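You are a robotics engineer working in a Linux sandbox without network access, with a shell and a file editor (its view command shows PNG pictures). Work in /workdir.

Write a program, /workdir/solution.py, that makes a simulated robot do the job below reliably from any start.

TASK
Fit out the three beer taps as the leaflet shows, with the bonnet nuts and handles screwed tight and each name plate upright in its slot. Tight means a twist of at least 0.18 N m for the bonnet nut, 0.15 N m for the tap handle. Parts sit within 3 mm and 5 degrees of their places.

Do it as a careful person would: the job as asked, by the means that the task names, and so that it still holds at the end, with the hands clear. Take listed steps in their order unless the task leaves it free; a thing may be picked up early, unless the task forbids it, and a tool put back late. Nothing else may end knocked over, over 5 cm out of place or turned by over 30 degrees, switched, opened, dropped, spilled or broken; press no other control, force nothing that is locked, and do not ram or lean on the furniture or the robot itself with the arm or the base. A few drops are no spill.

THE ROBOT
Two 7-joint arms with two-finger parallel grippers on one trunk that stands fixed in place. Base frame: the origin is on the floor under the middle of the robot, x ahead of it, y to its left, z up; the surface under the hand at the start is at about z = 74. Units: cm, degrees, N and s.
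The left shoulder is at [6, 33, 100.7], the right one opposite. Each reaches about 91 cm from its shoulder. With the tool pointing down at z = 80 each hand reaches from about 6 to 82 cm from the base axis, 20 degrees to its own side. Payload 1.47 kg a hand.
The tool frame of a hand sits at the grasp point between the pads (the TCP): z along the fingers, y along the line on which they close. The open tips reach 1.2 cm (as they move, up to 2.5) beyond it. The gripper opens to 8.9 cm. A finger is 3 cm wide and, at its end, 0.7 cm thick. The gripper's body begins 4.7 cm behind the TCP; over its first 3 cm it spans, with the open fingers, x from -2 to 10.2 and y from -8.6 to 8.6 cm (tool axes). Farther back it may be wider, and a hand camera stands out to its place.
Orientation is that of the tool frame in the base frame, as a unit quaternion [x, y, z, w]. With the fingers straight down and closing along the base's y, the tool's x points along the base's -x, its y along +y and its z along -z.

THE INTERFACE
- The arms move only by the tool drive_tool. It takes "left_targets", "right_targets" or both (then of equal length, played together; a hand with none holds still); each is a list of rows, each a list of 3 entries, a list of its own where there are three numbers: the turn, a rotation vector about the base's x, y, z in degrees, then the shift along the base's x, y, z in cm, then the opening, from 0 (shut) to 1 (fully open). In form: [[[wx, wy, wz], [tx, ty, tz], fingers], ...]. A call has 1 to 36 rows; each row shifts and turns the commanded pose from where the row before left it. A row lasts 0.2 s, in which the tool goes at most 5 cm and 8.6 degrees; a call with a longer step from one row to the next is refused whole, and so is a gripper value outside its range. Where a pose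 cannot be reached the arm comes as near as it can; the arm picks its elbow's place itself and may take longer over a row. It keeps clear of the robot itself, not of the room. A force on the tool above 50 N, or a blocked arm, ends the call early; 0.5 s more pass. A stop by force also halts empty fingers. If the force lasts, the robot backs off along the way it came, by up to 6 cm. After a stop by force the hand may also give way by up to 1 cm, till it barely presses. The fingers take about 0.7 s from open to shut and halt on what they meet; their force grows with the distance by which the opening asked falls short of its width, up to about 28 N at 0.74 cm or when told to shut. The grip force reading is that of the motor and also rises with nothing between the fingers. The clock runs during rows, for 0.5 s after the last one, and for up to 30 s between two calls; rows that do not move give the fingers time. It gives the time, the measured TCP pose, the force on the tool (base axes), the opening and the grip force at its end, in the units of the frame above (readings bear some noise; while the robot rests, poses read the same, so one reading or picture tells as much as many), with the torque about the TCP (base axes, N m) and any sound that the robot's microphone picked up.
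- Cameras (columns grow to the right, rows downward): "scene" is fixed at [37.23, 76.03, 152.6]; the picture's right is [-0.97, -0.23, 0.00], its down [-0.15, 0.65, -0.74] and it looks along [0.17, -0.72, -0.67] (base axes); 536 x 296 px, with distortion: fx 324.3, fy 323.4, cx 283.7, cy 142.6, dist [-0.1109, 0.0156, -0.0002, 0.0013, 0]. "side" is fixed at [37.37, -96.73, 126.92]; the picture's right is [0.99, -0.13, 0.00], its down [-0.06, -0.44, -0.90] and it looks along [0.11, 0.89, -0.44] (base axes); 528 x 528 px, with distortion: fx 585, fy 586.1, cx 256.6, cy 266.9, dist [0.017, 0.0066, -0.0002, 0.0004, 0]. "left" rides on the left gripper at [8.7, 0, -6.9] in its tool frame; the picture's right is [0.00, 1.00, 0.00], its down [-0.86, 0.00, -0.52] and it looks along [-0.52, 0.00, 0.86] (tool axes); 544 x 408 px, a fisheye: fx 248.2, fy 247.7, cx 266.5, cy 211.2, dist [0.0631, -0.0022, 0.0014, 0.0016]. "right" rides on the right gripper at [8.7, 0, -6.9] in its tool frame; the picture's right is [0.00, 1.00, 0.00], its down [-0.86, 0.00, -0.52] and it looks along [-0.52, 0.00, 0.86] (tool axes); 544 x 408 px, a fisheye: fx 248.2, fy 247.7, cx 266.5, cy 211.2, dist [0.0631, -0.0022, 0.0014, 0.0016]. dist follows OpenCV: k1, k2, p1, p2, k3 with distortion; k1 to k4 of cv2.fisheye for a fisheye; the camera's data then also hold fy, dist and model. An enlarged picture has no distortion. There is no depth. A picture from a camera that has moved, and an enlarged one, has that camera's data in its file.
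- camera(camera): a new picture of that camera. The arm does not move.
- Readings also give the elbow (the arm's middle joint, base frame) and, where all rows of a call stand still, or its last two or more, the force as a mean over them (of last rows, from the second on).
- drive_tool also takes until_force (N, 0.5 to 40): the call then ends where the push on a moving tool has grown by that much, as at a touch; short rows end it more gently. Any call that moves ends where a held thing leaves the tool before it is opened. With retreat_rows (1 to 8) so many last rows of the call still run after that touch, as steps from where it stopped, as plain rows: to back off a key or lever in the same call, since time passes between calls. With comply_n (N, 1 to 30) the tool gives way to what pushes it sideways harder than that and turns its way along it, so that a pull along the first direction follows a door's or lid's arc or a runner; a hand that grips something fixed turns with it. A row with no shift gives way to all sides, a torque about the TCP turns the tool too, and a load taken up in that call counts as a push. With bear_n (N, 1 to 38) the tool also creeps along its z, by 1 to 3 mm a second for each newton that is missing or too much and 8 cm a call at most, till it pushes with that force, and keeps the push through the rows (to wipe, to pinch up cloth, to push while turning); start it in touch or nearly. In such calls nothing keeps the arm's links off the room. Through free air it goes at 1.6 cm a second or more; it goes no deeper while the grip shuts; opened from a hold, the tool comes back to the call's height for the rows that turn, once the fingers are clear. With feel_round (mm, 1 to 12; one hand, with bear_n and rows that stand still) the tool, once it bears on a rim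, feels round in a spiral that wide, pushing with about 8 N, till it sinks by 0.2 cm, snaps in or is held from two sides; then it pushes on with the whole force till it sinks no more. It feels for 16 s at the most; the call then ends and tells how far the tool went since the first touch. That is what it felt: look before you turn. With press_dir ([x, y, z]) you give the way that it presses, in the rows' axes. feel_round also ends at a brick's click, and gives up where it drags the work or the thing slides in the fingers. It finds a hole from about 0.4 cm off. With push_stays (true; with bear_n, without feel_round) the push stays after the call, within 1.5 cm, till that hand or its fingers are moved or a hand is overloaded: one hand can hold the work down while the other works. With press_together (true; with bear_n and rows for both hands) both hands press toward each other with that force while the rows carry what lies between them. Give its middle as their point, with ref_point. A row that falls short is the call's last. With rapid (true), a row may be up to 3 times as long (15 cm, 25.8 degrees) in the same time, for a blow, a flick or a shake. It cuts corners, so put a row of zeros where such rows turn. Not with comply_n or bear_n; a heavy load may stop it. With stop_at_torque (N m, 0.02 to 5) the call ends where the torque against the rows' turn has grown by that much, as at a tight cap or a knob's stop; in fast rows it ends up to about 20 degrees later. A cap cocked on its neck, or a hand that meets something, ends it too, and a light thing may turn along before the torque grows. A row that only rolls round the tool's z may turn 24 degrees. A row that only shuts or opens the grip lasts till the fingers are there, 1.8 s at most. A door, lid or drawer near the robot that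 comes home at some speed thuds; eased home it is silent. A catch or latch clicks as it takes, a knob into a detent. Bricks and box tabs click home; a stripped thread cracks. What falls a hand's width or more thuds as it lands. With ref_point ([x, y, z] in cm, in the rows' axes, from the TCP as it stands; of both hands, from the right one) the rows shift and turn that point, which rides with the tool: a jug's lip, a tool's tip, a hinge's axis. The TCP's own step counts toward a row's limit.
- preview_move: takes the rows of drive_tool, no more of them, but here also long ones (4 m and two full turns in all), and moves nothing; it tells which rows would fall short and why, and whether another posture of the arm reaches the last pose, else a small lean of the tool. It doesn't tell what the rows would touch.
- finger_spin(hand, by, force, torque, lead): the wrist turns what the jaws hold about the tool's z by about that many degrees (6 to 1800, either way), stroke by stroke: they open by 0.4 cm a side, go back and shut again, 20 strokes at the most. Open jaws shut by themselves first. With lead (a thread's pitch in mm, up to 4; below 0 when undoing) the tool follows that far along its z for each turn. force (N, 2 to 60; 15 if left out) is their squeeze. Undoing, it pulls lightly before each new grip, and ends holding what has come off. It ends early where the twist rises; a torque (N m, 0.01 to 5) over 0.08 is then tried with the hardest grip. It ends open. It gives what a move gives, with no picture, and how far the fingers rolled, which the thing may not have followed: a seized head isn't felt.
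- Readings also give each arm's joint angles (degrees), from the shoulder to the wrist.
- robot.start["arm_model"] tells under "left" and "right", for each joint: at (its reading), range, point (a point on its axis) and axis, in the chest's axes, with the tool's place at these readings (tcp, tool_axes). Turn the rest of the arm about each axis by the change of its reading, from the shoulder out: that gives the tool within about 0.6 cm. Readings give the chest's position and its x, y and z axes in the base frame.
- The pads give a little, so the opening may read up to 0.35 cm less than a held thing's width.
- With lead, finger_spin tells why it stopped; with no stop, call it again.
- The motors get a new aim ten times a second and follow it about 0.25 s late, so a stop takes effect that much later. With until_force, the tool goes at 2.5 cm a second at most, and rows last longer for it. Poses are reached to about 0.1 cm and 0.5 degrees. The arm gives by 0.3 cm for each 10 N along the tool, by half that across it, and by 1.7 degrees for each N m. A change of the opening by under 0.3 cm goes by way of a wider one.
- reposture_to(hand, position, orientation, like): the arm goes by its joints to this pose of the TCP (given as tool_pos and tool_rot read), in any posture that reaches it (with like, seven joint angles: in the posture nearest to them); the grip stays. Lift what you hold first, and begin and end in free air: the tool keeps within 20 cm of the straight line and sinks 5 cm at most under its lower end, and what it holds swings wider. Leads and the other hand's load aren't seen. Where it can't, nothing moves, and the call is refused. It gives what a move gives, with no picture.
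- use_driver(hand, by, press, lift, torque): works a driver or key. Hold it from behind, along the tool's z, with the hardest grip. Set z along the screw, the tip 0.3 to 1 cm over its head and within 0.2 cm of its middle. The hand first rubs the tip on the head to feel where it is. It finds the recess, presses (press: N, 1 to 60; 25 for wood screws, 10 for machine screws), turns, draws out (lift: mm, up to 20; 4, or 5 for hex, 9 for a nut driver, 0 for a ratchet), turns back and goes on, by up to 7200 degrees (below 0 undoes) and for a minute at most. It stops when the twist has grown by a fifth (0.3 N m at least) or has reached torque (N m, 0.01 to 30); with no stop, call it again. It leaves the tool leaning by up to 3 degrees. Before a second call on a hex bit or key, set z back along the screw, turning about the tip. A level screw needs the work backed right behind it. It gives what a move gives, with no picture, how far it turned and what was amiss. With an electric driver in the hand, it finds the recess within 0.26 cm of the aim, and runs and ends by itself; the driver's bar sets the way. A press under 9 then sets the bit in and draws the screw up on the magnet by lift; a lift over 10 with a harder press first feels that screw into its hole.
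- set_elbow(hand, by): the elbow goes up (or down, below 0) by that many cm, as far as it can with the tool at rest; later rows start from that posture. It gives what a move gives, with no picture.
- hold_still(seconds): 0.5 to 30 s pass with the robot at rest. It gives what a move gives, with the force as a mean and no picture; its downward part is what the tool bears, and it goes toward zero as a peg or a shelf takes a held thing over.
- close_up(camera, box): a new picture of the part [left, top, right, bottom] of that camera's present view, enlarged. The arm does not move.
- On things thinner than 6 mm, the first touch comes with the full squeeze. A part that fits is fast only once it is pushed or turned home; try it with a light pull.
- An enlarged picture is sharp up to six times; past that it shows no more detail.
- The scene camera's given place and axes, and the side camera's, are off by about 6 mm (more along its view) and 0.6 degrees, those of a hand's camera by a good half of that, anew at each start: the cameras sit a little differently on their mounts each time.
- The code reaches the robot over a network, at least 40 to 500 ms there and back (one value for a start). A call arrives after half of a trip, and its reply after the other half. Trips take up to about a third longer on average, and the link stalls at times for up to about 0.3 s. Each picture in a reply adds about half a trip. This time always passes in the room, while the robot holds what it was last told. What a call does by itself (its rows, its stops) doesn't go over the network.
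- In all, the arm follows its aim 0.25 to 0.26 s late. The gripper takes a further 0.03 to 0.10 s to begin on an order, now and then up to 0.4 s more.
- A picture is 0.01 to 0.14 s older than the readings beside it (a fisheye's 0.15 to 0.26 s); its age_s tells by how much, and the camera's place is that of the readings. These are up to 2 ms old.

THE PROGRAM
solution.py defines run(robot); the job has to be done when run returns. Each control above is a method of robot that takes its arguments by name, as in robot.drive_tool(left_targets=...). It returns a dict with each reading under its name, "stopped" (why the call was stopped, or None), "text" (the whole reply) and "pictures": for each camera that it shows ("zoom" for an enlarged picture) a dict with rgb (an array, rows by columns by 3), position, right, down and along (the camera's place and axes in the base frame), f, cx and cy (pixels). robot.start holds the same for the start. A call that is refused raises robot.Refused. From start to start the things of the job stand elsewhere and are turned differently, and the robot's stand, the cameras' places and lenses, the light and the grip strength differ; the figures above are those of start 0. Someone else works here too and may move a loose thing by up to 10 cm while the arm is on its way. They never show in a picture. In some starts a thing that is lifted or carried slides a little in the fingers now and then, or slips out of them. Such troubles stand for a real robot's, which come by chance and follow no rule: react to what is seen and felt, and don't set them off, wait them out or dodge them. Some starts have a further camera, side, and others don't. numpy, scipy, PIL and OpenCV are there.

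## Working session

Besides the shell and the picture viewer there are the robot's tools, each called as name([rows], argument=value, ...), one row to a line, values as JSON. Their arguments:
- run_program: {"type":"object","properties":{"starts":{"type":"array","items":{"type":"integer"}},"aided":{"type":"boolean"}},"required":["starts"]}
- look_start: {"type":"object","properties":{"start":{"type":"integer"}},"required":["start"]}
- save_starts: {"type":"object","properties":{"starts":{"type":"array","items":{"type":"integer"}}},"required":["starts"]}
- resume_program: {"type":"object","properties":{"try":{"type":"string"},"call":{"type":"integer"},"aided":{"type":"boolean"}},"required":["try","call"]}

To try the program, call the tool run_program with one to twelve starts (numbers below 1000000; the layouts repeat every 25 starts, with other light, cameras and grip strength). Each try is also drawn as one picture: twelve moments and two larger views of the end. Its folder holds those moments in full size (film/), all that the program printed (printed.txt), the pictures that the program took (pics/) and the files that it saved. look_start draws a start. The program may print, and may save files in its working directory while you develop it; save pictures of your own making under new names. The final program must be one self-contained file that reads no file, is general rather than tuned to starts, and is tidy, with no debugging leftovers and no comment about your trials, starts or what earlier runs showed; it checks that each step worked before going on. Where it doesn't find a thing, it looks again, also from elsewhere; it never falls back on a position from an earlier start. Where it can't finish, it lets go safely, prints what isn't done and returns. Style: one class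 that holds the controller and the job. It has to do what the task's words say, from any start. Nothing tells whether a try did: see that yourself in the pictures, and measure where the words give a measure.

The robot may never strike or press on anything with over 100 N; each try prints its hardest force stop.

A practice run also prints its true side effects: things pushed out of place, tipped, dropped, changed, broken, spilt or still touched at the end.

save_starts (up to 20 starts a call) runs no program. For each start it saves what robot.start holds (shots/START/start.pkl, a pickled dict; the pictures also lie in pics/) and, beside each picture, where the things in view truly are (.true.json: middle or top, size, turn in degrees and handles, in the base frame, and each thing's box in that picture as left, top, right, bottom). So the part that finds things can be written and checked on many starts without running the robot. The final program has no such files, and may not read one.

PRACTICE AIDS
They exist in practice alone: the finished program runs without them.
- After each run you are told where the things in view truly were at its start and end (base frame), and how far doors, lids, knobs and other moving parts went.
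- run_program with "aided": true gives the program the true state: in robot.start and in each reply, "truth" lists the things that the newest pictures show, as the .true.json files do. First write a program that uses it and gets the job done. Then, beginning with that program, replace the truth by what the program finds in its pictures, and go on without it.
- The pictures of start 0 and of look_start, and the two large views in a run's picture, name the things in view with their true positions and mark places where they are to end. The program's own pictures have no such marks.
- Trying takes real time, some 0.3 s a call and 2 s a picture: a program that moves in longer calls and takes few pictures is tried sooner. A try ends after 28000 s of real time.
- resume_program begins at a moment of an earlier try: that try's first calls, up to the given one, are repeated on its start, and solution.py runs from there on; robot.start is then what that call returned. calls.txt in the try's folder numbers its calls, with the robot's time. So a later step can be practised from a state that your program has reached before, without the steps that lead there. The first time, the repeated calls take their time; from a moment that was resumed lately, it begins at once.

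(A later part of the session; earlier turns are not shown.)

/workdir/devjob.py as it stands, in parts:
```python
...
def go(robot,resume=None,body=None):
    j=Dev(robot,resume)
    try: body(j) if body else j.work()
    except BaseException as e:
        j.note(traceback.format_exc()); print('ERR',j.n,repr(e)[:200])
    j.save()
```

run_program(starts=[25,27,29,31,33,34,36,40,42,45,46,48], aided=false)

```text
start 25: the program crashed; ended at 0 s after 0 calls; force stops 0; side effects: none; picture: runs/027_start25/film.png
truly, at the start (base frame, cm): slotted oak rail middle [43.5, 1.9, 74.8], turned -89.0 degrees; ball washer middle [53.8, -11.1, 74.4], turned -88.0 degrees; lever collar middle [52.8, 6.4, 74.5], turned -14.0 degrees; name plate middle [67.0, -36.0, 77.6], turned -90.0 degrees; ball washer middle [50.5, 1.0, 74.4], turned -127.0 degrees; lever collar middle [65.6, 23.2, 74.5], turned -19.0 degrees; name plate middle [57.0, -26.0, 77.6], turned -90.0 degrees; ball washer middle [55.6, 20.5, 74.4], turned 121.0 degrees; lever collar middle [35.4, 13.1, 74.5], turned -86.0 degrees; name plate middle [62.0, -31.0, 77.6], turned -90.0 degrees; bonnet nut middle [36.6, 3.0, 75.0], turned 18.0 degrees; tap handle middle [65.6, 37.0, 79.6], turned 131.0 degrees; bonnet nut middle [48.7, -20.5, 75.0], turned 22.0 degrees; tap handle middle [67.8, 31.1, 79.6], turned -98.0 degrees; bonnet nut middle [62.5, -48.8, 75.0], turned 9.0 degrees; tap handle middle [49.9, 29.8, 78.7], turned 33.0 degrees
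truly, at the end (base frame, cm): slotted oak rail middle [43.5, 1.9, 74.8], turned -89.0 degrees; ball washer middle [53.8, -11.1, 74.4], turned -88.0 degrees; lever collar middle [52.8, 6.4, 74.5], turned -14.0 degrees; name plate middle [67.0, -36.0, 77.6], turned -90.0 degrees; ball washer middle [50.5, 1.0, 74.4], turned -127.0 degrees; lever collar middle [65.6, 23.2, 74.5], turned -19.0 degrees; name plate middle [57.0, -26.0, 77.6], turned -90.0 degrees; ball washer middle [55.6, 20.5, 74.4], turned 121.0 degrees; lever collar middle [35.4, 13.1, 74.5], turned -86.0 degrees; name plate middle [62.0, -31.0, 77.6], turned -90.0 degrees; bonnet nut middle [36.6, 3.0, 75.0], turned 18.0 degrees; tap handle middle [65.6, 37.0, 79.6], turned 131.0 degrees; bonnet nut middle [48.7, -20.5, 75.0], turned 22.0 degrees; tap handle middle [67.8, 31.1, 79.6], turned -98.0 degrees; bonnet nut middle [62.5, -48.8, 75.0], turned 9.0 degrees; tap handle middle [49.9, 29.8, 78.7], turned 33.0 degrees
Traceback (most recent call last):
  File "solution.py", line 1, in <module>
    from devjob import *
ModuleNotFoundError: No module named 'devjob'

start 27: the program crashed; ended at 0 s after 0 calls; force stops 0; side effects: none; picture: runs/027_start27/film.png
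truly, at the start (base frame, cm): slotted oak rail middle [38.1, 12.7, 74.8], turned -86.0 degrees; ball washer middle [53.5, 16.7, 74.4], turned -32.0 degrees; lever collar middle [45.6, 23.8, 74.5], turned 59.0 degrees; name plate middle [62.0, -26.0, 77.6], turned -90.0 degrees; ball washer middle [45.9, 45.6, 74.4], turned 69.0 degrees; lever collar middle [31.4, 9.1, 74.5], turned -89.0 degrees; name plate middle [52.0, -16.0, 77.6], turned -90.0 degrees; ball washer middle [49.5, 33.9, 74.4], turned -179.0 degrees; lever collar middle [59.6, 53.2, 74.5], turned -30.0 degrees; name plate middle [57.0, -21.0, 77.6], turned -90.0 degrees; bonnet nut middle [61.8, -37.4, 75.0], turned -154.0 degrees; tap handle middle [41.4, 36.4, 78.7], turned -78.0 degrees; bonnet nut middle [40.9, -20.9, 75.0], turned -94.0 degrees; tap handle middle [43.5, 50.5, 78.7], turned -1.0 degrees; bonnet nut middle [77.3, -14.5, 75.0], turned 175.0 degrees; tap handle middle [30.6, 35.6, 78.7], turned -108.0 degrees
truly, at the end (base frame, cm): slotted oak rail middle [38.1, 12.7, 74.8], turned -86.0 degrees; ball washer middle [53.5, 16.7, 74.4], turned -32.0 degrees; lever collar middle [45.6, 23.8, 74.5], turned 59.0 degrees; name plate middle [62.0, -26.0, 77.6], turned -90.0 degrees; ball washer middle [45.9, 45.6, 74.4], turned 69.0 degrees; lever collar middle [31.4, 9.1, 74.5], turned -89.0 degrees; name plate middle [52.0, -16.0, 77.6], turned -90.0 degrees; ball washer middle [49.5, 33.9, 74.4], turned -179.0 degrees; lever collar middle [59.6, 53.2, 74.5], turned -30.0 degrees; name plate middle [57.0, -21.0, 77.6], turned -90.0 degrees; bonnet nut middle [61.8, -37.4, 75.0], turned -154.0 degrees; tap handle middle [41.4, 36.4, 78.7], turned -78.0 degrees; bonnet nut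 middle [40.9, -20.9, 75.0], turned -94.0 degrees; tap handle middle [43.5, 50.5, 78.7], turned -1.0 degrees; bonnet nut middle [77.3, -14.5, 75.0], turned 175.0 degrees; tap handle middle [30.6, 35.6, 78.7], turned -108.0 degrees
Traceback (most recent call last):
  File "solution.py", line 1, in <module>
    from devjob import *
ModuleNotFoundError: No module named 'devjob'

start 29: the program crashed; ended at 0 s after 0 calls; force stops 0; side effects: none; picture: runs/027_start29/film.png
truly, at the start (base frame, cm): slotted oak rail middle [47.0, 4.8, 74.8], turned -87.0 degrees; ball washer middle [46.4, 30.1, 74.4], turned -121.0 degrees; lever collar middle [38.6, -13.6, 74.5], turned 90.0 degrees; name plate middle [67.0, -36.0, 77.6], turned -90.0 degrees; ball washer middle [45.8, 33.9, 74.4], turned 93.0 degrees; lever collar middle [46.1, 43.6, 74.5], turned 170.0 degrees; name plate middle [57.0, -26.0, 77.6], turned -90.0 degrees; ball washer middle [59.1, 17.6, 74.4], turned 134.0 degrees; lever collar middle [35.6, 17.2, 74.5], turned 81.0 degrees; name plate middle [62.0, -31.0, 77.6], turned -90.0 degrees; bonnet nut middle [50.5, -40.4, 75.0], turned -161.0 degrees; tap handle middle [67.4, 46.0, 78.7], turned 85.0 degrees; bonnet nut middle [78.1, -1.2, 75.0], turned 10.0 degrees; tap handle middle [50.9, 36.9, 78.7], turned 51.0 degrees; bonnet nut middle [51.3, -20.0, 75.0], turned -173.0 degrees; tap handle middle [56.2, 30.6, 79.6], turned -142.0 degrees
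truly, at the end (base frame, cm): slotted oak rail middle [47.0, 4.8, 74.8], turned -87.0 degrees; ball washer middle [46.4, 30.1, 74.4], turned -121.0 degrees; lever collar middle [38.6, -13.6, 74.5], turned 90.0 degrees; name plate middle [67.0, -36.0, 77.6], turned -90.0 degrees; ball washer middle [45.8, 33.9, 74.4], turned 93.0 degrees; lever collar middle [46.1, 43.6, 74.5], turned 170.0 degrees; name plate middle [57.0, -26.0, 77.6], turned -90.0 degrees; ball washer middle [59.1, 17.6, 74.4], turned 134.0 degrees; lever collar middle [35.6, 17.2, 74.5], turned 81.0 degrees; name plate middle [62.0, -31.0, 77.6], turned -90.0 degrees; bonnet nut middle [50.5, -40.4, 75.0], turned -161.0 degrees; tap handle middle [67.4, 46.0, 78.7], turned 85.0 degrees; bonnet nut middle [78.1, -1.2, 75.0], turned 10.0 degrees; tap handle middle [50.9, 36.9, 78.7], turned 51.0 degrees; bonnet nut middle [51.3, -20.0, 75.0], turned -173.0 degrees; tap handle middle [56.2, 30.6, 79.6], turned -142.0 degrees
Traceback (most recent call last):
  File "solution.py", line 1, in <module>
    from devjob import *
ModuleNotFoundError: No module named 'devjob'

start 31: the program crashed; ended at 0 s after 0 calls; force stops 0; side effects: none; picture: runs/027_start31/film.png
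truly, at the start (base frame, cm): slotted oak rail middle [35.8, 5.4, 74.8], turned 83.0 degrees; ball washer middle [46.8, 38.6, 74.4], turned -99.0 degrees; lever collar middle [44.4, 44.6, 74.5], turned -45.0 degrees; name plate middle [62.0, -36.0, 77.6], turned -90.0 degrees; ball washer middle [56.0, 23.4, 74.4], turned 76.0 degrees; lever collar middle [39.2, 33.8, 74.5], turned 36.0 degrees; name plate middle [52.0, -26.0, 77.6], turned -90.0 degrees; ball washer middle [42.6, 28.7, 74.4], turned 40.0 degrees; lever collar middle [47.9, 51.1, 74.5], turned -46.0 degrees; name plate middle [57.0, -31.0, 77.6], turned -90.0 degrees; bonnet nut middle [71.4, -19.8, 75.0], turned 110.0 degrees; tap handle middle [31.3, 29.3, 78.7], turned 71.0 degrees; bonnet nut middle [47.8, -18.9, 75.0], turned 10.0 degrees; tap handle middle [35.9, 36.8, 78.7], turned 10.0 degrees; bonnet nut middle [79.4, -23.4, 75.0], turned -151.0 degrees; tap handle middle [57.8, 40.6, 79.6], turned 28.0 degrees
truly, at the end (base frame, cm): slotted oak rail middle [35.8, 5.4, 74.8], turned 83.0 degrees; ball washer middle [46.8, 38.6, 74.4], turned -99.0 degrees; lever collar middle [44.4, 44.6, 74.5], turned -45.0 degrees; name plate middle [62.0, -36.0, 77.6], turned -90.0 degrees; ball washer middle [56.0, 23.4, 74.4], turned 76.0 degrees; lever collar middle [39.2, 33.8, 74.5], turned 36.0 degrees; name plate middle [52.0, -26.0, 77.6], turned -90.0 degrees; ball washer middle [42.6, 28.7, 74.4], turned 40.0 degrees; lever collar middle [47.9, 51.1, 74.5], turned -46.0 degrees; name plate middle [57.0, -31.0, 77.6], turned -90.0 degrees; bonnet nut middle [71.4, -19.8, 75.0], turned 110.0 degrees; tap handle middle [31.3, 29.3, 78.7], turned 71.0 degrees; bonnet nut middle [47.8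, -18.9, 75.0], turned 10.0 degrees; tap handle middle [35.9, 36.8, 78.7], turned 10.0 degrees; bonnet nut middle [79.4, -23.4, 75.0], turned -151.0 degrees; tap handle middle [57.8, 40.6, 79.6], turned 28.0 degrees
Traceback (most recent call last):
  File "solution.py", line 1, in <module>
    from devjob import *
ModuleNotFoundError: No module named 'devjob'

start 33: the program crashed; ended at 0 s after 0 calls; force stops 0; side effects: none; picture: runs/027_start33/film.png
truly, at the start (base frame, cm): slotted oak rail middle [39.3, 9.6, 74.8], turned -96.0 degrees; ball washer middle [39.7, 44.9, 74.4], turned 147.0 degrees; lever collar middle [30.4, 5.3, 74.5], turned 140.0 degrees; name plate middle [62.0, -26.0, 77.6], turned -90.0 degrees; ball washer middle [28.9, 16.2, 74.4], turned 104.0 degrees; lever collar middle [47.4, 24.3, 74.5], turned 127.0 degrees; name plate middle [52.0, -16.0, 77.6], turned -90.0 degrees; ball washer middle [46.5, 28.6, 74.4], turned 127.0 degrees; lever collar middle [38.9, 32.7, 74.5], turned -91.0 degrees; name plate middle [57.0, -21.0, 77.6], turned -90.0 degrees; bonnet nut middle [55.6, -34.8, 75.0], turned 96.0 degrees; tap handle middle [55.1, 43.9, 79.6], turned 168.0 degrees; bonnet nut middle [45.9, -19.4, 75.0], turned -70.0 degrees; tap handle middle [31.2, 21.7, 78.7], turned 99.0 degrees; bonnet nut middle [81.5, -8.3, 75.0], turned -111.0 degrees; tap handle middle [47.2, 16.7, 78.7], turned -71.0 degrees
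truly, at the end (base frame, cm): slotted oak rail middle [39.3, 9.6, 74.8], turned -96.0 degrees; ball washer middle [39.7, 44.9, 74.4], turned 147.0 degrees; lever collar middle [30.4, 5.3, 74.5], turned 140.0 degrees; name plate middle [62.0, -26.0, 77.6], turned -90.0 degrees; ball washer middle [28.9, 16.2, 74.4], turned 104.0 degrees; lever collar middle [47.4, 24.3, 74.5], turned 127.0 degrees; name plate middle [52.0, -16.0, 77.6], turned -90.0 degrees; ball washer middle [46.5, 28.6, 74.4], turned 127.0 degrees; lever collar middle [38.9, 32.7, 74.5], turned -91.0 degrees; name plate middle [57.0, -21.0, 77.6], turned -90.0 degrees; bonnet nut middle [55.6, -34.8, 75.0], turned 96.0 degrees; tap handle middle [55.1, 43.9, 79.6], turned 168.0 degrees; bonnet nut middle [45.9, -19.4, 75.0], turned -70.0 degrees; tap handle middle [31.2, 21.7, 78.7], turned 99.0 degrees; bonnet nut middle [81.5, -8.3, 75.0], turned -111.0 degrees; tap handle middle [47.2, 16.7, 78.7], turned -71.0 degrees
Traceback (most recent call last):
  File "solution.py", line 1, in <module>
    from devjob import *
ModuleNotFoundError: No module named 'devjob'

start 34: the program crashed; ended at 0 s after 0 calls; force stops 0; side effects: none; picture: runs/027_start34/film.png
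truly, at the start (base frame, cm): slotted oak rail middle [34.5, 4.6, 74.8], turned 78.0 degrees; ball washer middle [29.9, 25.1, 74.4], turned -173.0 degrees; lever collar middle [48.3, 12.6, 74.5], turned 159.0 degrees; name plate middle [57.0, -31.0, 77.6], turned -90.0 degrees; ball washer middle [44.9, 34.6, 74.4], turned -124.0 degrees; lever collar middle [39.8, 41.3, 74.5], turned 136.0 degrees; name plate middle [47.0, -21.0, 77.6], turned -90.0 degrees; ball washer middle [36.2, 35.9, 74.4], turned 51.0 degrees; lever collar middle [24.3, 14.7, 74.5], turned -98.0 degrees; name plate middle [52.0, -26.0, 77.6], turned -90.0 degrees; bonnet nut middle [46.2, -11.3, 75.0], turned -102.0 degrees; tap handle middle [47.4, 24.2, 78.7], turned 41.0 degrees; bonnet nut middle [71.4, -7.9, 75.0], turned 89.0 degrees; tap handle middle [49.2, 2.7, 78.7], turned 151.0 degrees; bonnet nut middle [29.5, -17.1, 75.0], turned -172.0 degrees; tap handle middle [29.8, 36.1, 78.7], turned -157.0 degrees
truly, at the end (base frame, cm): slotted oak rail middle [34.5, 4.6, 74.8], turned 78.0 degrees; ball washer middle [29.9, 25.1, 74.4], turned -173.0 degrees; lever collar middle [48.3, 12.6, 74.5], turned 159.0 degrees; name plate middle [57.0, -31.0, 77.6], turned -90.0 degrees; ball washer middle [44.9, 34.6, 74.4], turned -124.0 degrees; lever collar middle [39.8, 41.3, 74.5], turned 136.0 degrees; name plate middle [47.0, -21.0, 77.6], turned -90.0 degrees; ball washer middle [36.2, 35.9, 74.4], turned 51.0 degrees; lever collar middle [24.3, 14.7, 74.5], turned -98.0 degrees; name plate middle [52.0, -26.0, 77.6], turned -90.0 degrees; bonnet nut middle [46.2, -11.3, 75.0], turned -102.0 degrees; tap handle middle [47.4, 24.2, 78.7], turned 41.0 degrees; bonnet nut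 middle [71.4, -7.9, 75.0], turned 89.0 degrees; tap handle middle [49.2, 2.7, 78.7], turned 151.0 degrees; bonnet nut middle [29.5, -17.1, 75.0], turned -172.0 degrees; tap handle middle [29.8, 36.1, 78.7], turned -157.0 degrees
Traceback (most recent call last):
  File "solution.py", line 1, in <module>
    from devjob import *
ModuleNotFoundError: No module named 'devjob'

start 36: the program crashed; ended at 0 s after 0 calls; force stops 0; side effects: none; picture: runs/027_start36/film.png
truly, at the start (base frame, cm): slotted oak rail middle [46.0, -10.2, 74.8], turned -88.0 degrees; ball washer middle [53.6, 36.6, 74.4], turned 146.0 degrees; lever collar middle [41.0, 36.7, 74.5], turned -135.0 degrees; name plate middle [67.0, -36.0, 77.6], turned -90.0 degrees; ball washer middle [54.2, 52.2, 74.4], turned 146.0 degrees; lever collar middle [39.5, 8.7, 74.5], turned -3.0 degrees; name plate middle [57.0, -26.0, 77.6], turned -90.0 degrees; ball washer middle [65.0, 48.5, 74.4], turned 178.0 degrees; lever collar middle [53.1, 21.6, 74.5], turned -75.0 degrees; name plate middle [62.0, -31.0, 77.6], turned -90.0 degrees; bonnet nut middle [38.4, -14.8, 75.0], turned 163.0 degrees; tap handle middle [54.4, 5.0, 78.7], turned 134.0 degrees; bonnet nut middle [43.1, -40.9, 75.0], turned -80.0 degrees; tap handle middle [37.3, 25.3, 78.7], turned 74.0 degrees; bonnet nut middle [58.3, -18.3, 75.0], turned 174.0 degrees; tap handle middle [40.3, 32.0, 78.7], turned 7.0 degrees
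truly, at the end (base frame, cm): slotted oak rail middle [46.0, -10.2, 74.8], turned -88.0 degrees; ball washer middle [53.6, 36.6, 74.4], turned 146.0 degrees; lever collar middle [41.0, 36.7, 74.5], turned -135.0 degrees; name plate middle [67.0, -36.0, 77.6], turned -90.0 degrees; ball washer middle [54.2, 52.2, 74.4], turned 146.0 degrees; lever collar middle [39.5, 8.7, 74.5], turned -3.0 degrees; name plate middle [57.0, -26.0, 77.6], turned -90.0 degrees; ball washer middle [65.0, 48.5, 74.4], turned 178.0 degrees; lever collar middle [53.1, 21.6, 74.5], turned -75.0 degrees; name plate middle [62.0, -31.0, 77.6], turned -90.0 degrees; bonnet nut middle [38.4, -14.8, 75.0], turned 163.0 degrees; tap handle middle [54.4, 5.0, 78.7], turned 134.0 degrees; bonnet nut middle [43.1, -40.9, 75.0], turned -80.0 degrees; tap handle middle [37.3, 25.3, 78.7], turned 74.0 degrees; bonnet nut middle [58.3, -18.3, 75.0], turned 174.0 degrees; tap handle middle [40.3, 32.0, 78.7], turned 7.0 degrees
Traceback (most recent call last):
  File "solution.py", line 1, in <module>
    from devjob import *
ModuleNotFoundError: No module named 'devjob'

start 40: the program crashed; ended at 0 s after 0 calls; force stops 0; side effects: none; picture: runs/027_start40/film.png
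truly, at the start (base frame, cm): slotted oak rail middle [39.6, 13.7, 74.8], turned -93.0 degrees; ball washer middle [68.1, 52.9, 74.4], turned -146.0 degrees; lever collar middle [45.4, 44.5, 74.5], turned -63.0 degrees; name plate middle [67.0, -31.0, 77.6], turned -90.0 degrees; ball washer middle [37.2, 41.9, 74.4], turned -20.0 degrees; lever collar middle [54.3, 24.5, 74.5], turned -43.0 degrees; name plate middle [57.0, -21.0, 77.6], turned -90.0 degrees; ball washer middle [51.6, 50.3, 74.4], turned 37.0 degrees; lever collar middle [48.4, 14.2, 74.5], turned -64.0 degrees; name plate middle [62.0, -26.0, 77.6], turned -90.0 degrees; bonnet nut middle [49.5, -6.9, 75.0], turned 112.0 degrees; tap handle middle [47.1, 37.4, 78.7], turned 113.0 degrees; bonnet nut middle [83.7, -3.5, 75.0], turned 175.0 degrees; tap handle middle [75.3, -1.6, 78.7], turned -83.0 degrees; bonnet nut middle [80.8, -13.1, 75.0], turned 141.0 degrees; tap handle middle [72.9, 29.9, 75.2], turned 79.0 degrees
truly, at the end (base frame, cm): slotted oak rail middle [39.6, 13.7, 74.8], turned -93.0 degrees; ball washer middle [68.1, 52.9, 74.4], turned -146.0 degrees; lever collar middle [45.4, 44.5, 74.5], turned -63.0 degrees; name plate middle [67.0, -31.0, 77.6], turned -90.0 degrees; ball washer middle [37.2, 41.9, 74.4], turned -20.0 degrees; lever collar middle [54.3, 24.5, 74.5], turned -43.0 degrees; name plate middle [57.0, -21.0, 77.6], turned -90.0 degrees; ball washer middle [51.6, 50.3, 74.4], turned 37.0 degrees; lever collar middle [48.4, 14.2, 74.5], turned -64.0 degrees; name plate middle [62.0, -26.0, 77.6], turned -90.0 degrees; bonnet nut middle [49.5, -6.9, 75.0], turned 112.0 degrees; tap handle middle [47.1, 37.4, 78.7], turned 113.0 degrees; bonnet nut middle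 [83.7, -3.5, 75.0], turned 175.0 degrees; tap handle middle [75.3, -1.6, 78.7], turned -83.0 degrees; bonnet nut middle [80.8, -13.1, 75.0], turned 141.0 degrees; tap handle middle [72.9, 29.9, 75.2], turned 79.0 degrees
Traceback (most recent call last):
  File "solution.py", line 1, in <module>
    from devjob import *
ModuleNotFoundError: No module named 'devjob'

start 42: the program crashed; ended at 0 s after 0 calls; force stops 0; side effects: none; picture: runs/027_start42/film.png
truly, at the start (base frame, cm): slotted oak rail middle [40.3, 11.7, 74.8], turned -87.0 degrees; ball washer middle [31.9, 5.1, 74.4], turned -171.0 degrees; lever collar middle [64.8, 22.7, 74.5], turned -11.0 degrees; name plate middle [62.0, -31.0, 77.6], turned -90.0 degrees; ball washer middle [54.4, 12.4, 74.4], turned -71.0 degrees; lever collar middle [46.7, 48.8, 74.5], turned 19.0 degrees; name plate middle [52.0, -21.0, 77.6], turned -90.0 degrees; ball washer middle [41.6, 44.8, 74.4], turned 132.0 degrees; lever collar middle [28.5, 25.9, 74.5], turned -21.0 degrees; name plate middle [57.0, -26.0, 77.6], turned -90.0 degrees; bonnet nut middle [65.5, -18.5, 75.0], turned 35.0 degrees; tap handle middle [49.7, 25.2, 78.7], turned 134.0 degrees; bonnet nut middle [49.7, 0.5, 75.0], turned 160.0 degrees; tap handle middle [47.1, 44.1, 78.7], turned 161.0 degrees; bonnet nut middle [54.2, -44.4, 75.0], turned 123.0 degrees; tap handle middle [56.0, 36.0, 79.6], turned -68.0 degrees
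truly, at the end (base frame, cm): slotted oak rail middle [40.3, 11.7, 74.8], turned -87.0 degrees; ball washer middle [31.9, 5.1, 74.4], turned -171.0 degrees; lever collar middle [64.8, 22.7, 74.5], turned -11.0 degrees; name plate middle [62.0, -31.0, 77.6], turned -90.0 degrees; ball washer middle [54.4, 12.4, 74.4], turned -71.0 degrees; lever collar middle [46.7, 48.8, 74.5], turned 19.0 degrees; name plate middle [52.0, -21.0, 77.6], turned -90.0 degrees; ball washer middle [41.6, 44.8, 74.4], turned 132.0 degrees; lever collar middle [28.5, 25.9, 74.5], turned -21.0 degrees; name plate middle [57.0, -26.0, 77.6], turned -90.0 degrees; bonnet nut middle [65.5, -18.5, 75.0], turned 35.0 degrees; tap handle middle [49.7, 25.2, 78.7], turned 134.0 degrees; bonnet nut middle [49.7, 0.5, 75.0], turned 160.0 degrees; tap handle middle [47.1, 44.1, 78.7], turned 161.0 degrees; bonnet nut middle [54.2, -44.4, 75.0], turned 123.0 degrees; tap handle middle [56.0, 36.0, 79.6], turned -68.0 degrees
Traceback (most recent call last):
  File "solution.py", line 1, in <module>
    from devjob import *
ModuleNotFoundError: No module named 'devjob'

start 45: the program crashed; ended at 0 s after 0 calls; force stops 0; side effects: none; picture: runs/027_start45/film.png
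truly, at the start (base frame, cm): slotted oak rail middle [36.4, -0.8, 74.8], turned 80.0 degrees; lever collar middle [46.2, 31.6, 74.5], turned -9.0 degrees; name plate middle [62.0, -26.0, 77.6], turned -90.0 degrees; ball washer middle [39.8, 21.3, 74.4], turned -7.0 degrees; lever collar middle [41.1, 25.1, 74.5], turned 50.0 degrees; name plate middle [52.0, -16.0, 77.6], turned -90.0 degrees; ball washer middle [45.4, 41.6, 74.4], turned -147.0 degrees; lever collar middle [40.1, 41.8, 74.5], turned -121.0 degrees; name plate middle [57.0, -21.0, 77.6], turned -90.0 degrees; bonnet nut middle [47.9, -16.5, 75.0], turned -44.0 degrees; tap handle middle [57.0, 40.0, 79.6], turned 62.0 degrees; bonnet nut middle [52.5, 6.7, 75.0], turned 96.0 degrees; tap handle middle [45.6, 53.1, 78.7], turned -123.0 degrees; bonnet nut middle [49.4, -5.8, 75.0], turned 124.0 degrees; tap handle middle [33.0, 29.5, 78.7], turned -140.0 degrees
truly, at the end (base frame, cm): slotted oak rail middle [36.4, -0.8, 74.8], turned 80.0 degrees; lever collar middle [46.2, 31.6, 74.5], turned -9.0 degrees; name plate middle [62.0, -26.0, 77.6], turned -90.0 degrees; ball washer middle [39.8, 21.3, 74.4], turned -7.0 degrees; lever collar middle [41.1, 25.1, 74.5], turned 50.0 degrees; name plate middle [52.0, -16.0, 77.6], turned -90.0 degrees; ball washer middle [45.4, 41.6, 74.4], turned -147.0 degrees; lever collar middle [40.1, 41.8, 74.5], turned -121.0 degrees; name plate middle [57.0, -21.0, 77.6], turned -90.0 degrees; bonnet nut middle [47.9, -16.5, 75.0], turned -44.0 degrees; tap handle middle [57.0, 40.0, 79.6], turned 62.0 degrees; bonnet nut middle [52.5, 6.7, 75.0], turned 96.0 degrees; tap handle middle [45.6, 53.1, 78.7], turned -123.0 degrees; bonnet nut middle [49.4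, -5.8, 75.0], turned 124.0 degrees; tap handle middle [33.0, 29.5, 78.7], turned -140.0 degrees
Traceback (most recent call last):
  File "solution.py", line 1, in <module>
    from devjob import *
ModuleNotFoundError: No module named 'devjob'

start 46: the program crashed; ended at 0 s after 0 calls; force stops 0; side effects: none; picture: runs/027_start46/film.png
truly, at the start (base frame, cm): slotted oak rail middle [38.7, -21.3, 74.8], turned -104.0 degrees; ball washer middle [40.5, 48.1, 74.4], turned 120.0 degrees; lever collar middle [71.2, 4.5, 74.5], turned -112.0 degrees; name plate middle [62.0, -36.0, 77.6], turned -90.0 degrees; ball washer middle [58.9, 43.1, 74.4], turned -90.0 degrees; lever collar middle [46.2, 10.8, 74.5], turned -100.0 degrees; name plate middle [52.0, -26.0, 77.6], turned -90.0 degrees; ball washer middle [42.7, 15.6, 74.4], turned -72.0 degrees; lever collar middle [33.4, 17.4, 74.5], turned 46.0 degrees; name plate middle [57.0, -31.0, 77.6], turned -90.0 degrees; bonnet nut middle [50.5, -12.3, 75.0], turned -124.0 degrees; tap handle middle [41.6, 30.0, 78.7], turned -103.0 degrees; bonnet nut middle [71.0, -11.0, 75.0], turned 75.0 degrees; tap handle middle [33.3, 11.0, 78.7], turned -43.0 degrees; bonnet nut middle [46.6, -42.7, 75.0], turned -13.0 degrees; tap handle middle [33.5, 33.8, 78.7], turned 82.0 degrees
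truly, at the end (base frame, cm): slotted oak rail middle [38.7, -21.3, 74.8], turned -104.0 degrees; ball washer middle [40.5, 48.1, 74.4], turned 120.0 degrees; lever collar middle [71.2, 4.5, 74.5], turned -112.0 degrees; name plate middle [62.0, -36.0, 77.6], turned -90.0 degrees; ball washer middle [58.9, 43.1, 74.4], turned -90.0 degrees; lever collar middle [46.2, 10.8, 74.5], turned -100.0 degrees; name plate middle [52.0, -26.0, 77.6], turned -90.0 degrees; ball washer middle [42.7, 15.6, 74.4], turned -72.0 degrees; lever collar middle [33.4, 17.4, 74.5], turned 46.0 degrees; name plate middle [57.0, -31.0, 77.6], turned -90.0 degrees; bonnet nut middle [50.5, -12.3, 75.0], turned -124.0 degrees; tap handle middle [41.6, 30.0, 78.7], turned -103.0 degrees; bonnet nut middle [71.0, -11.0, 75.0], turned 75.0 degrees; tap handle middle [33.3, 11.0, 78.7], turned -43.0 degrees; bonnet nut middle [46.6, -42.7, 75.0], turned -13.0 degrees; tap handle middle [33.5, 33.8, 78.7], turned 82.0 degrees
Traceback (most recent call last):
  File "solution.py", line 1, in <module>
    from devjob import *
ModuleNotFoundError: No module named 'devjob'

start 48: the program crashed; ended at 0 s after 0 calls; force stops 0; side effects: none; picture: runs/027_start48/film.png
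truly, at the start (base frame, cm): slotted oak rail middle [43.1, 18.4, 74.8], turned -91.0 degrees; ball washer middle [36.6, 44.9, 74.4], turned -86.0 degrees; lever collar middle [36.1, 20.2, 74.5], turned -1.0 degrees; name plate middle [67.0, -21.0, 77.6], turned -90.0 degrees; ball washer middle [51.1, 57.6, 74.4], turned 161.0 degrees; lever collar middle [38.1, 40.9, 74.5], turned 56.0 degrees; name plate middle [57.0, -11.0, 77.6], turned -90.0 degrees; ball washer middle [35.4, 27.5, 74.4], turned -139.0 degrees; lever collar middle [38.4, 55.1, 74.5], turned -144.0 degrees; name plate middle [62.0, -16.0, 77.6], turned -90.0 degrees; bonnet nut middle [82.8, -25.7, 75.0], turned 54.0 degrees; tap handle middle [55.9, 33.3, 78.7], turned -177.0 degrees; bonnet nut middle [35.5, 8.4, 75.0], turned -23.0 degrees; tap handle middle [77.0, 16.4, 78.7], turned 170.0 degrees; bonnet nut middle [69.8, 10.8, 75.0], turned 33.0 degrees; tap handle middle [57.5, 23.5, 78.7], turned 34.0 degrees
truly, at the end (base frame, cm): slotted oak rail middle [43.1, 18.4, 74.8], turned -91.0 degrees; ball washer middle [36.6, 44.9, 74.4], turned -86.0 degrees; lever collar middle [36.1, 20.2, 74.5], turned -1.0 degrees; name plate middle [67.0, -21.0, 77.6], turned -90.0 degrees; ball washer middle [51.1, 57.6, 74.4], turned 161.0 degrees; lever collar middle [38.1, 40.9, 74.5], turned 56.0 degrees; name plate middle [57.0, -11.0, 77.6], turned -90.0 degrees; ball washer middle [35.4, 27.5, 74.4], turned -139.0 degrees; lever collar middle [38.4, 55.1, 74.5], turned -144.0 degrees; name plate middle [62.0, -16.0, 77.6], turned -90.0 degrees; bonnet nut middle [82.8, -25.7, 75.0], turned 54.0 degrees; tap handle middle [55.9, 33.3, 78.7], turned -177.0 degrees; bonnet nut middle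 [35.5, 8.4, 75.0], turned -23.0 degrees; tap handle middle [77.0, 16.4, 78.7], turned 170.0 degrees; bonnet nut middle [69.8, 10.8, 75.0], turned 33.0 degrees; tap handle middle [57.5, 23.5, 78.7], turned 34.0 degrees
Traceback (most recent call last):
  File "solution.py", line 1, in <module>
    from devjob import *
ModuleNotFoundError: No module named 'devjob'
```

```bash
cd /workdir; cat > solution.py <<'E'
import sys; sys.path.insert(0,'/workdir')
from devjob import *
def run(robot): go(robot)
E
mkdir -p /tmp/x && cp solution.py /tmp/x && cd /tmp/x && python -I -c "import runpy; print(runpy.run_path('solution.py')['run'])"
```

```text
Traceback (most recent call last):
  File "<string>", line 1, in <module>
    import runpy; print(runpy.run_path('solution.py')['run'])
                        ~~~~~~~~~~~~~~^^^^^^^^^^^^^^^
  File "<frozen runpy>", line 294, in run_path
  File "<frozen runpy>", line 98, in _run_module_code
  File "<frozen runpy>", line 88, in _run_code
  File "solution.py", line 2, in <module>
    from devjob import *
  File "/workdir/devjob.py", line 2, in <module>
    from job import *
  File "/workdir/job.py", line 11, in <module>
    import cv2
ModuleNotFoundError: No module named 'cv2'
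```

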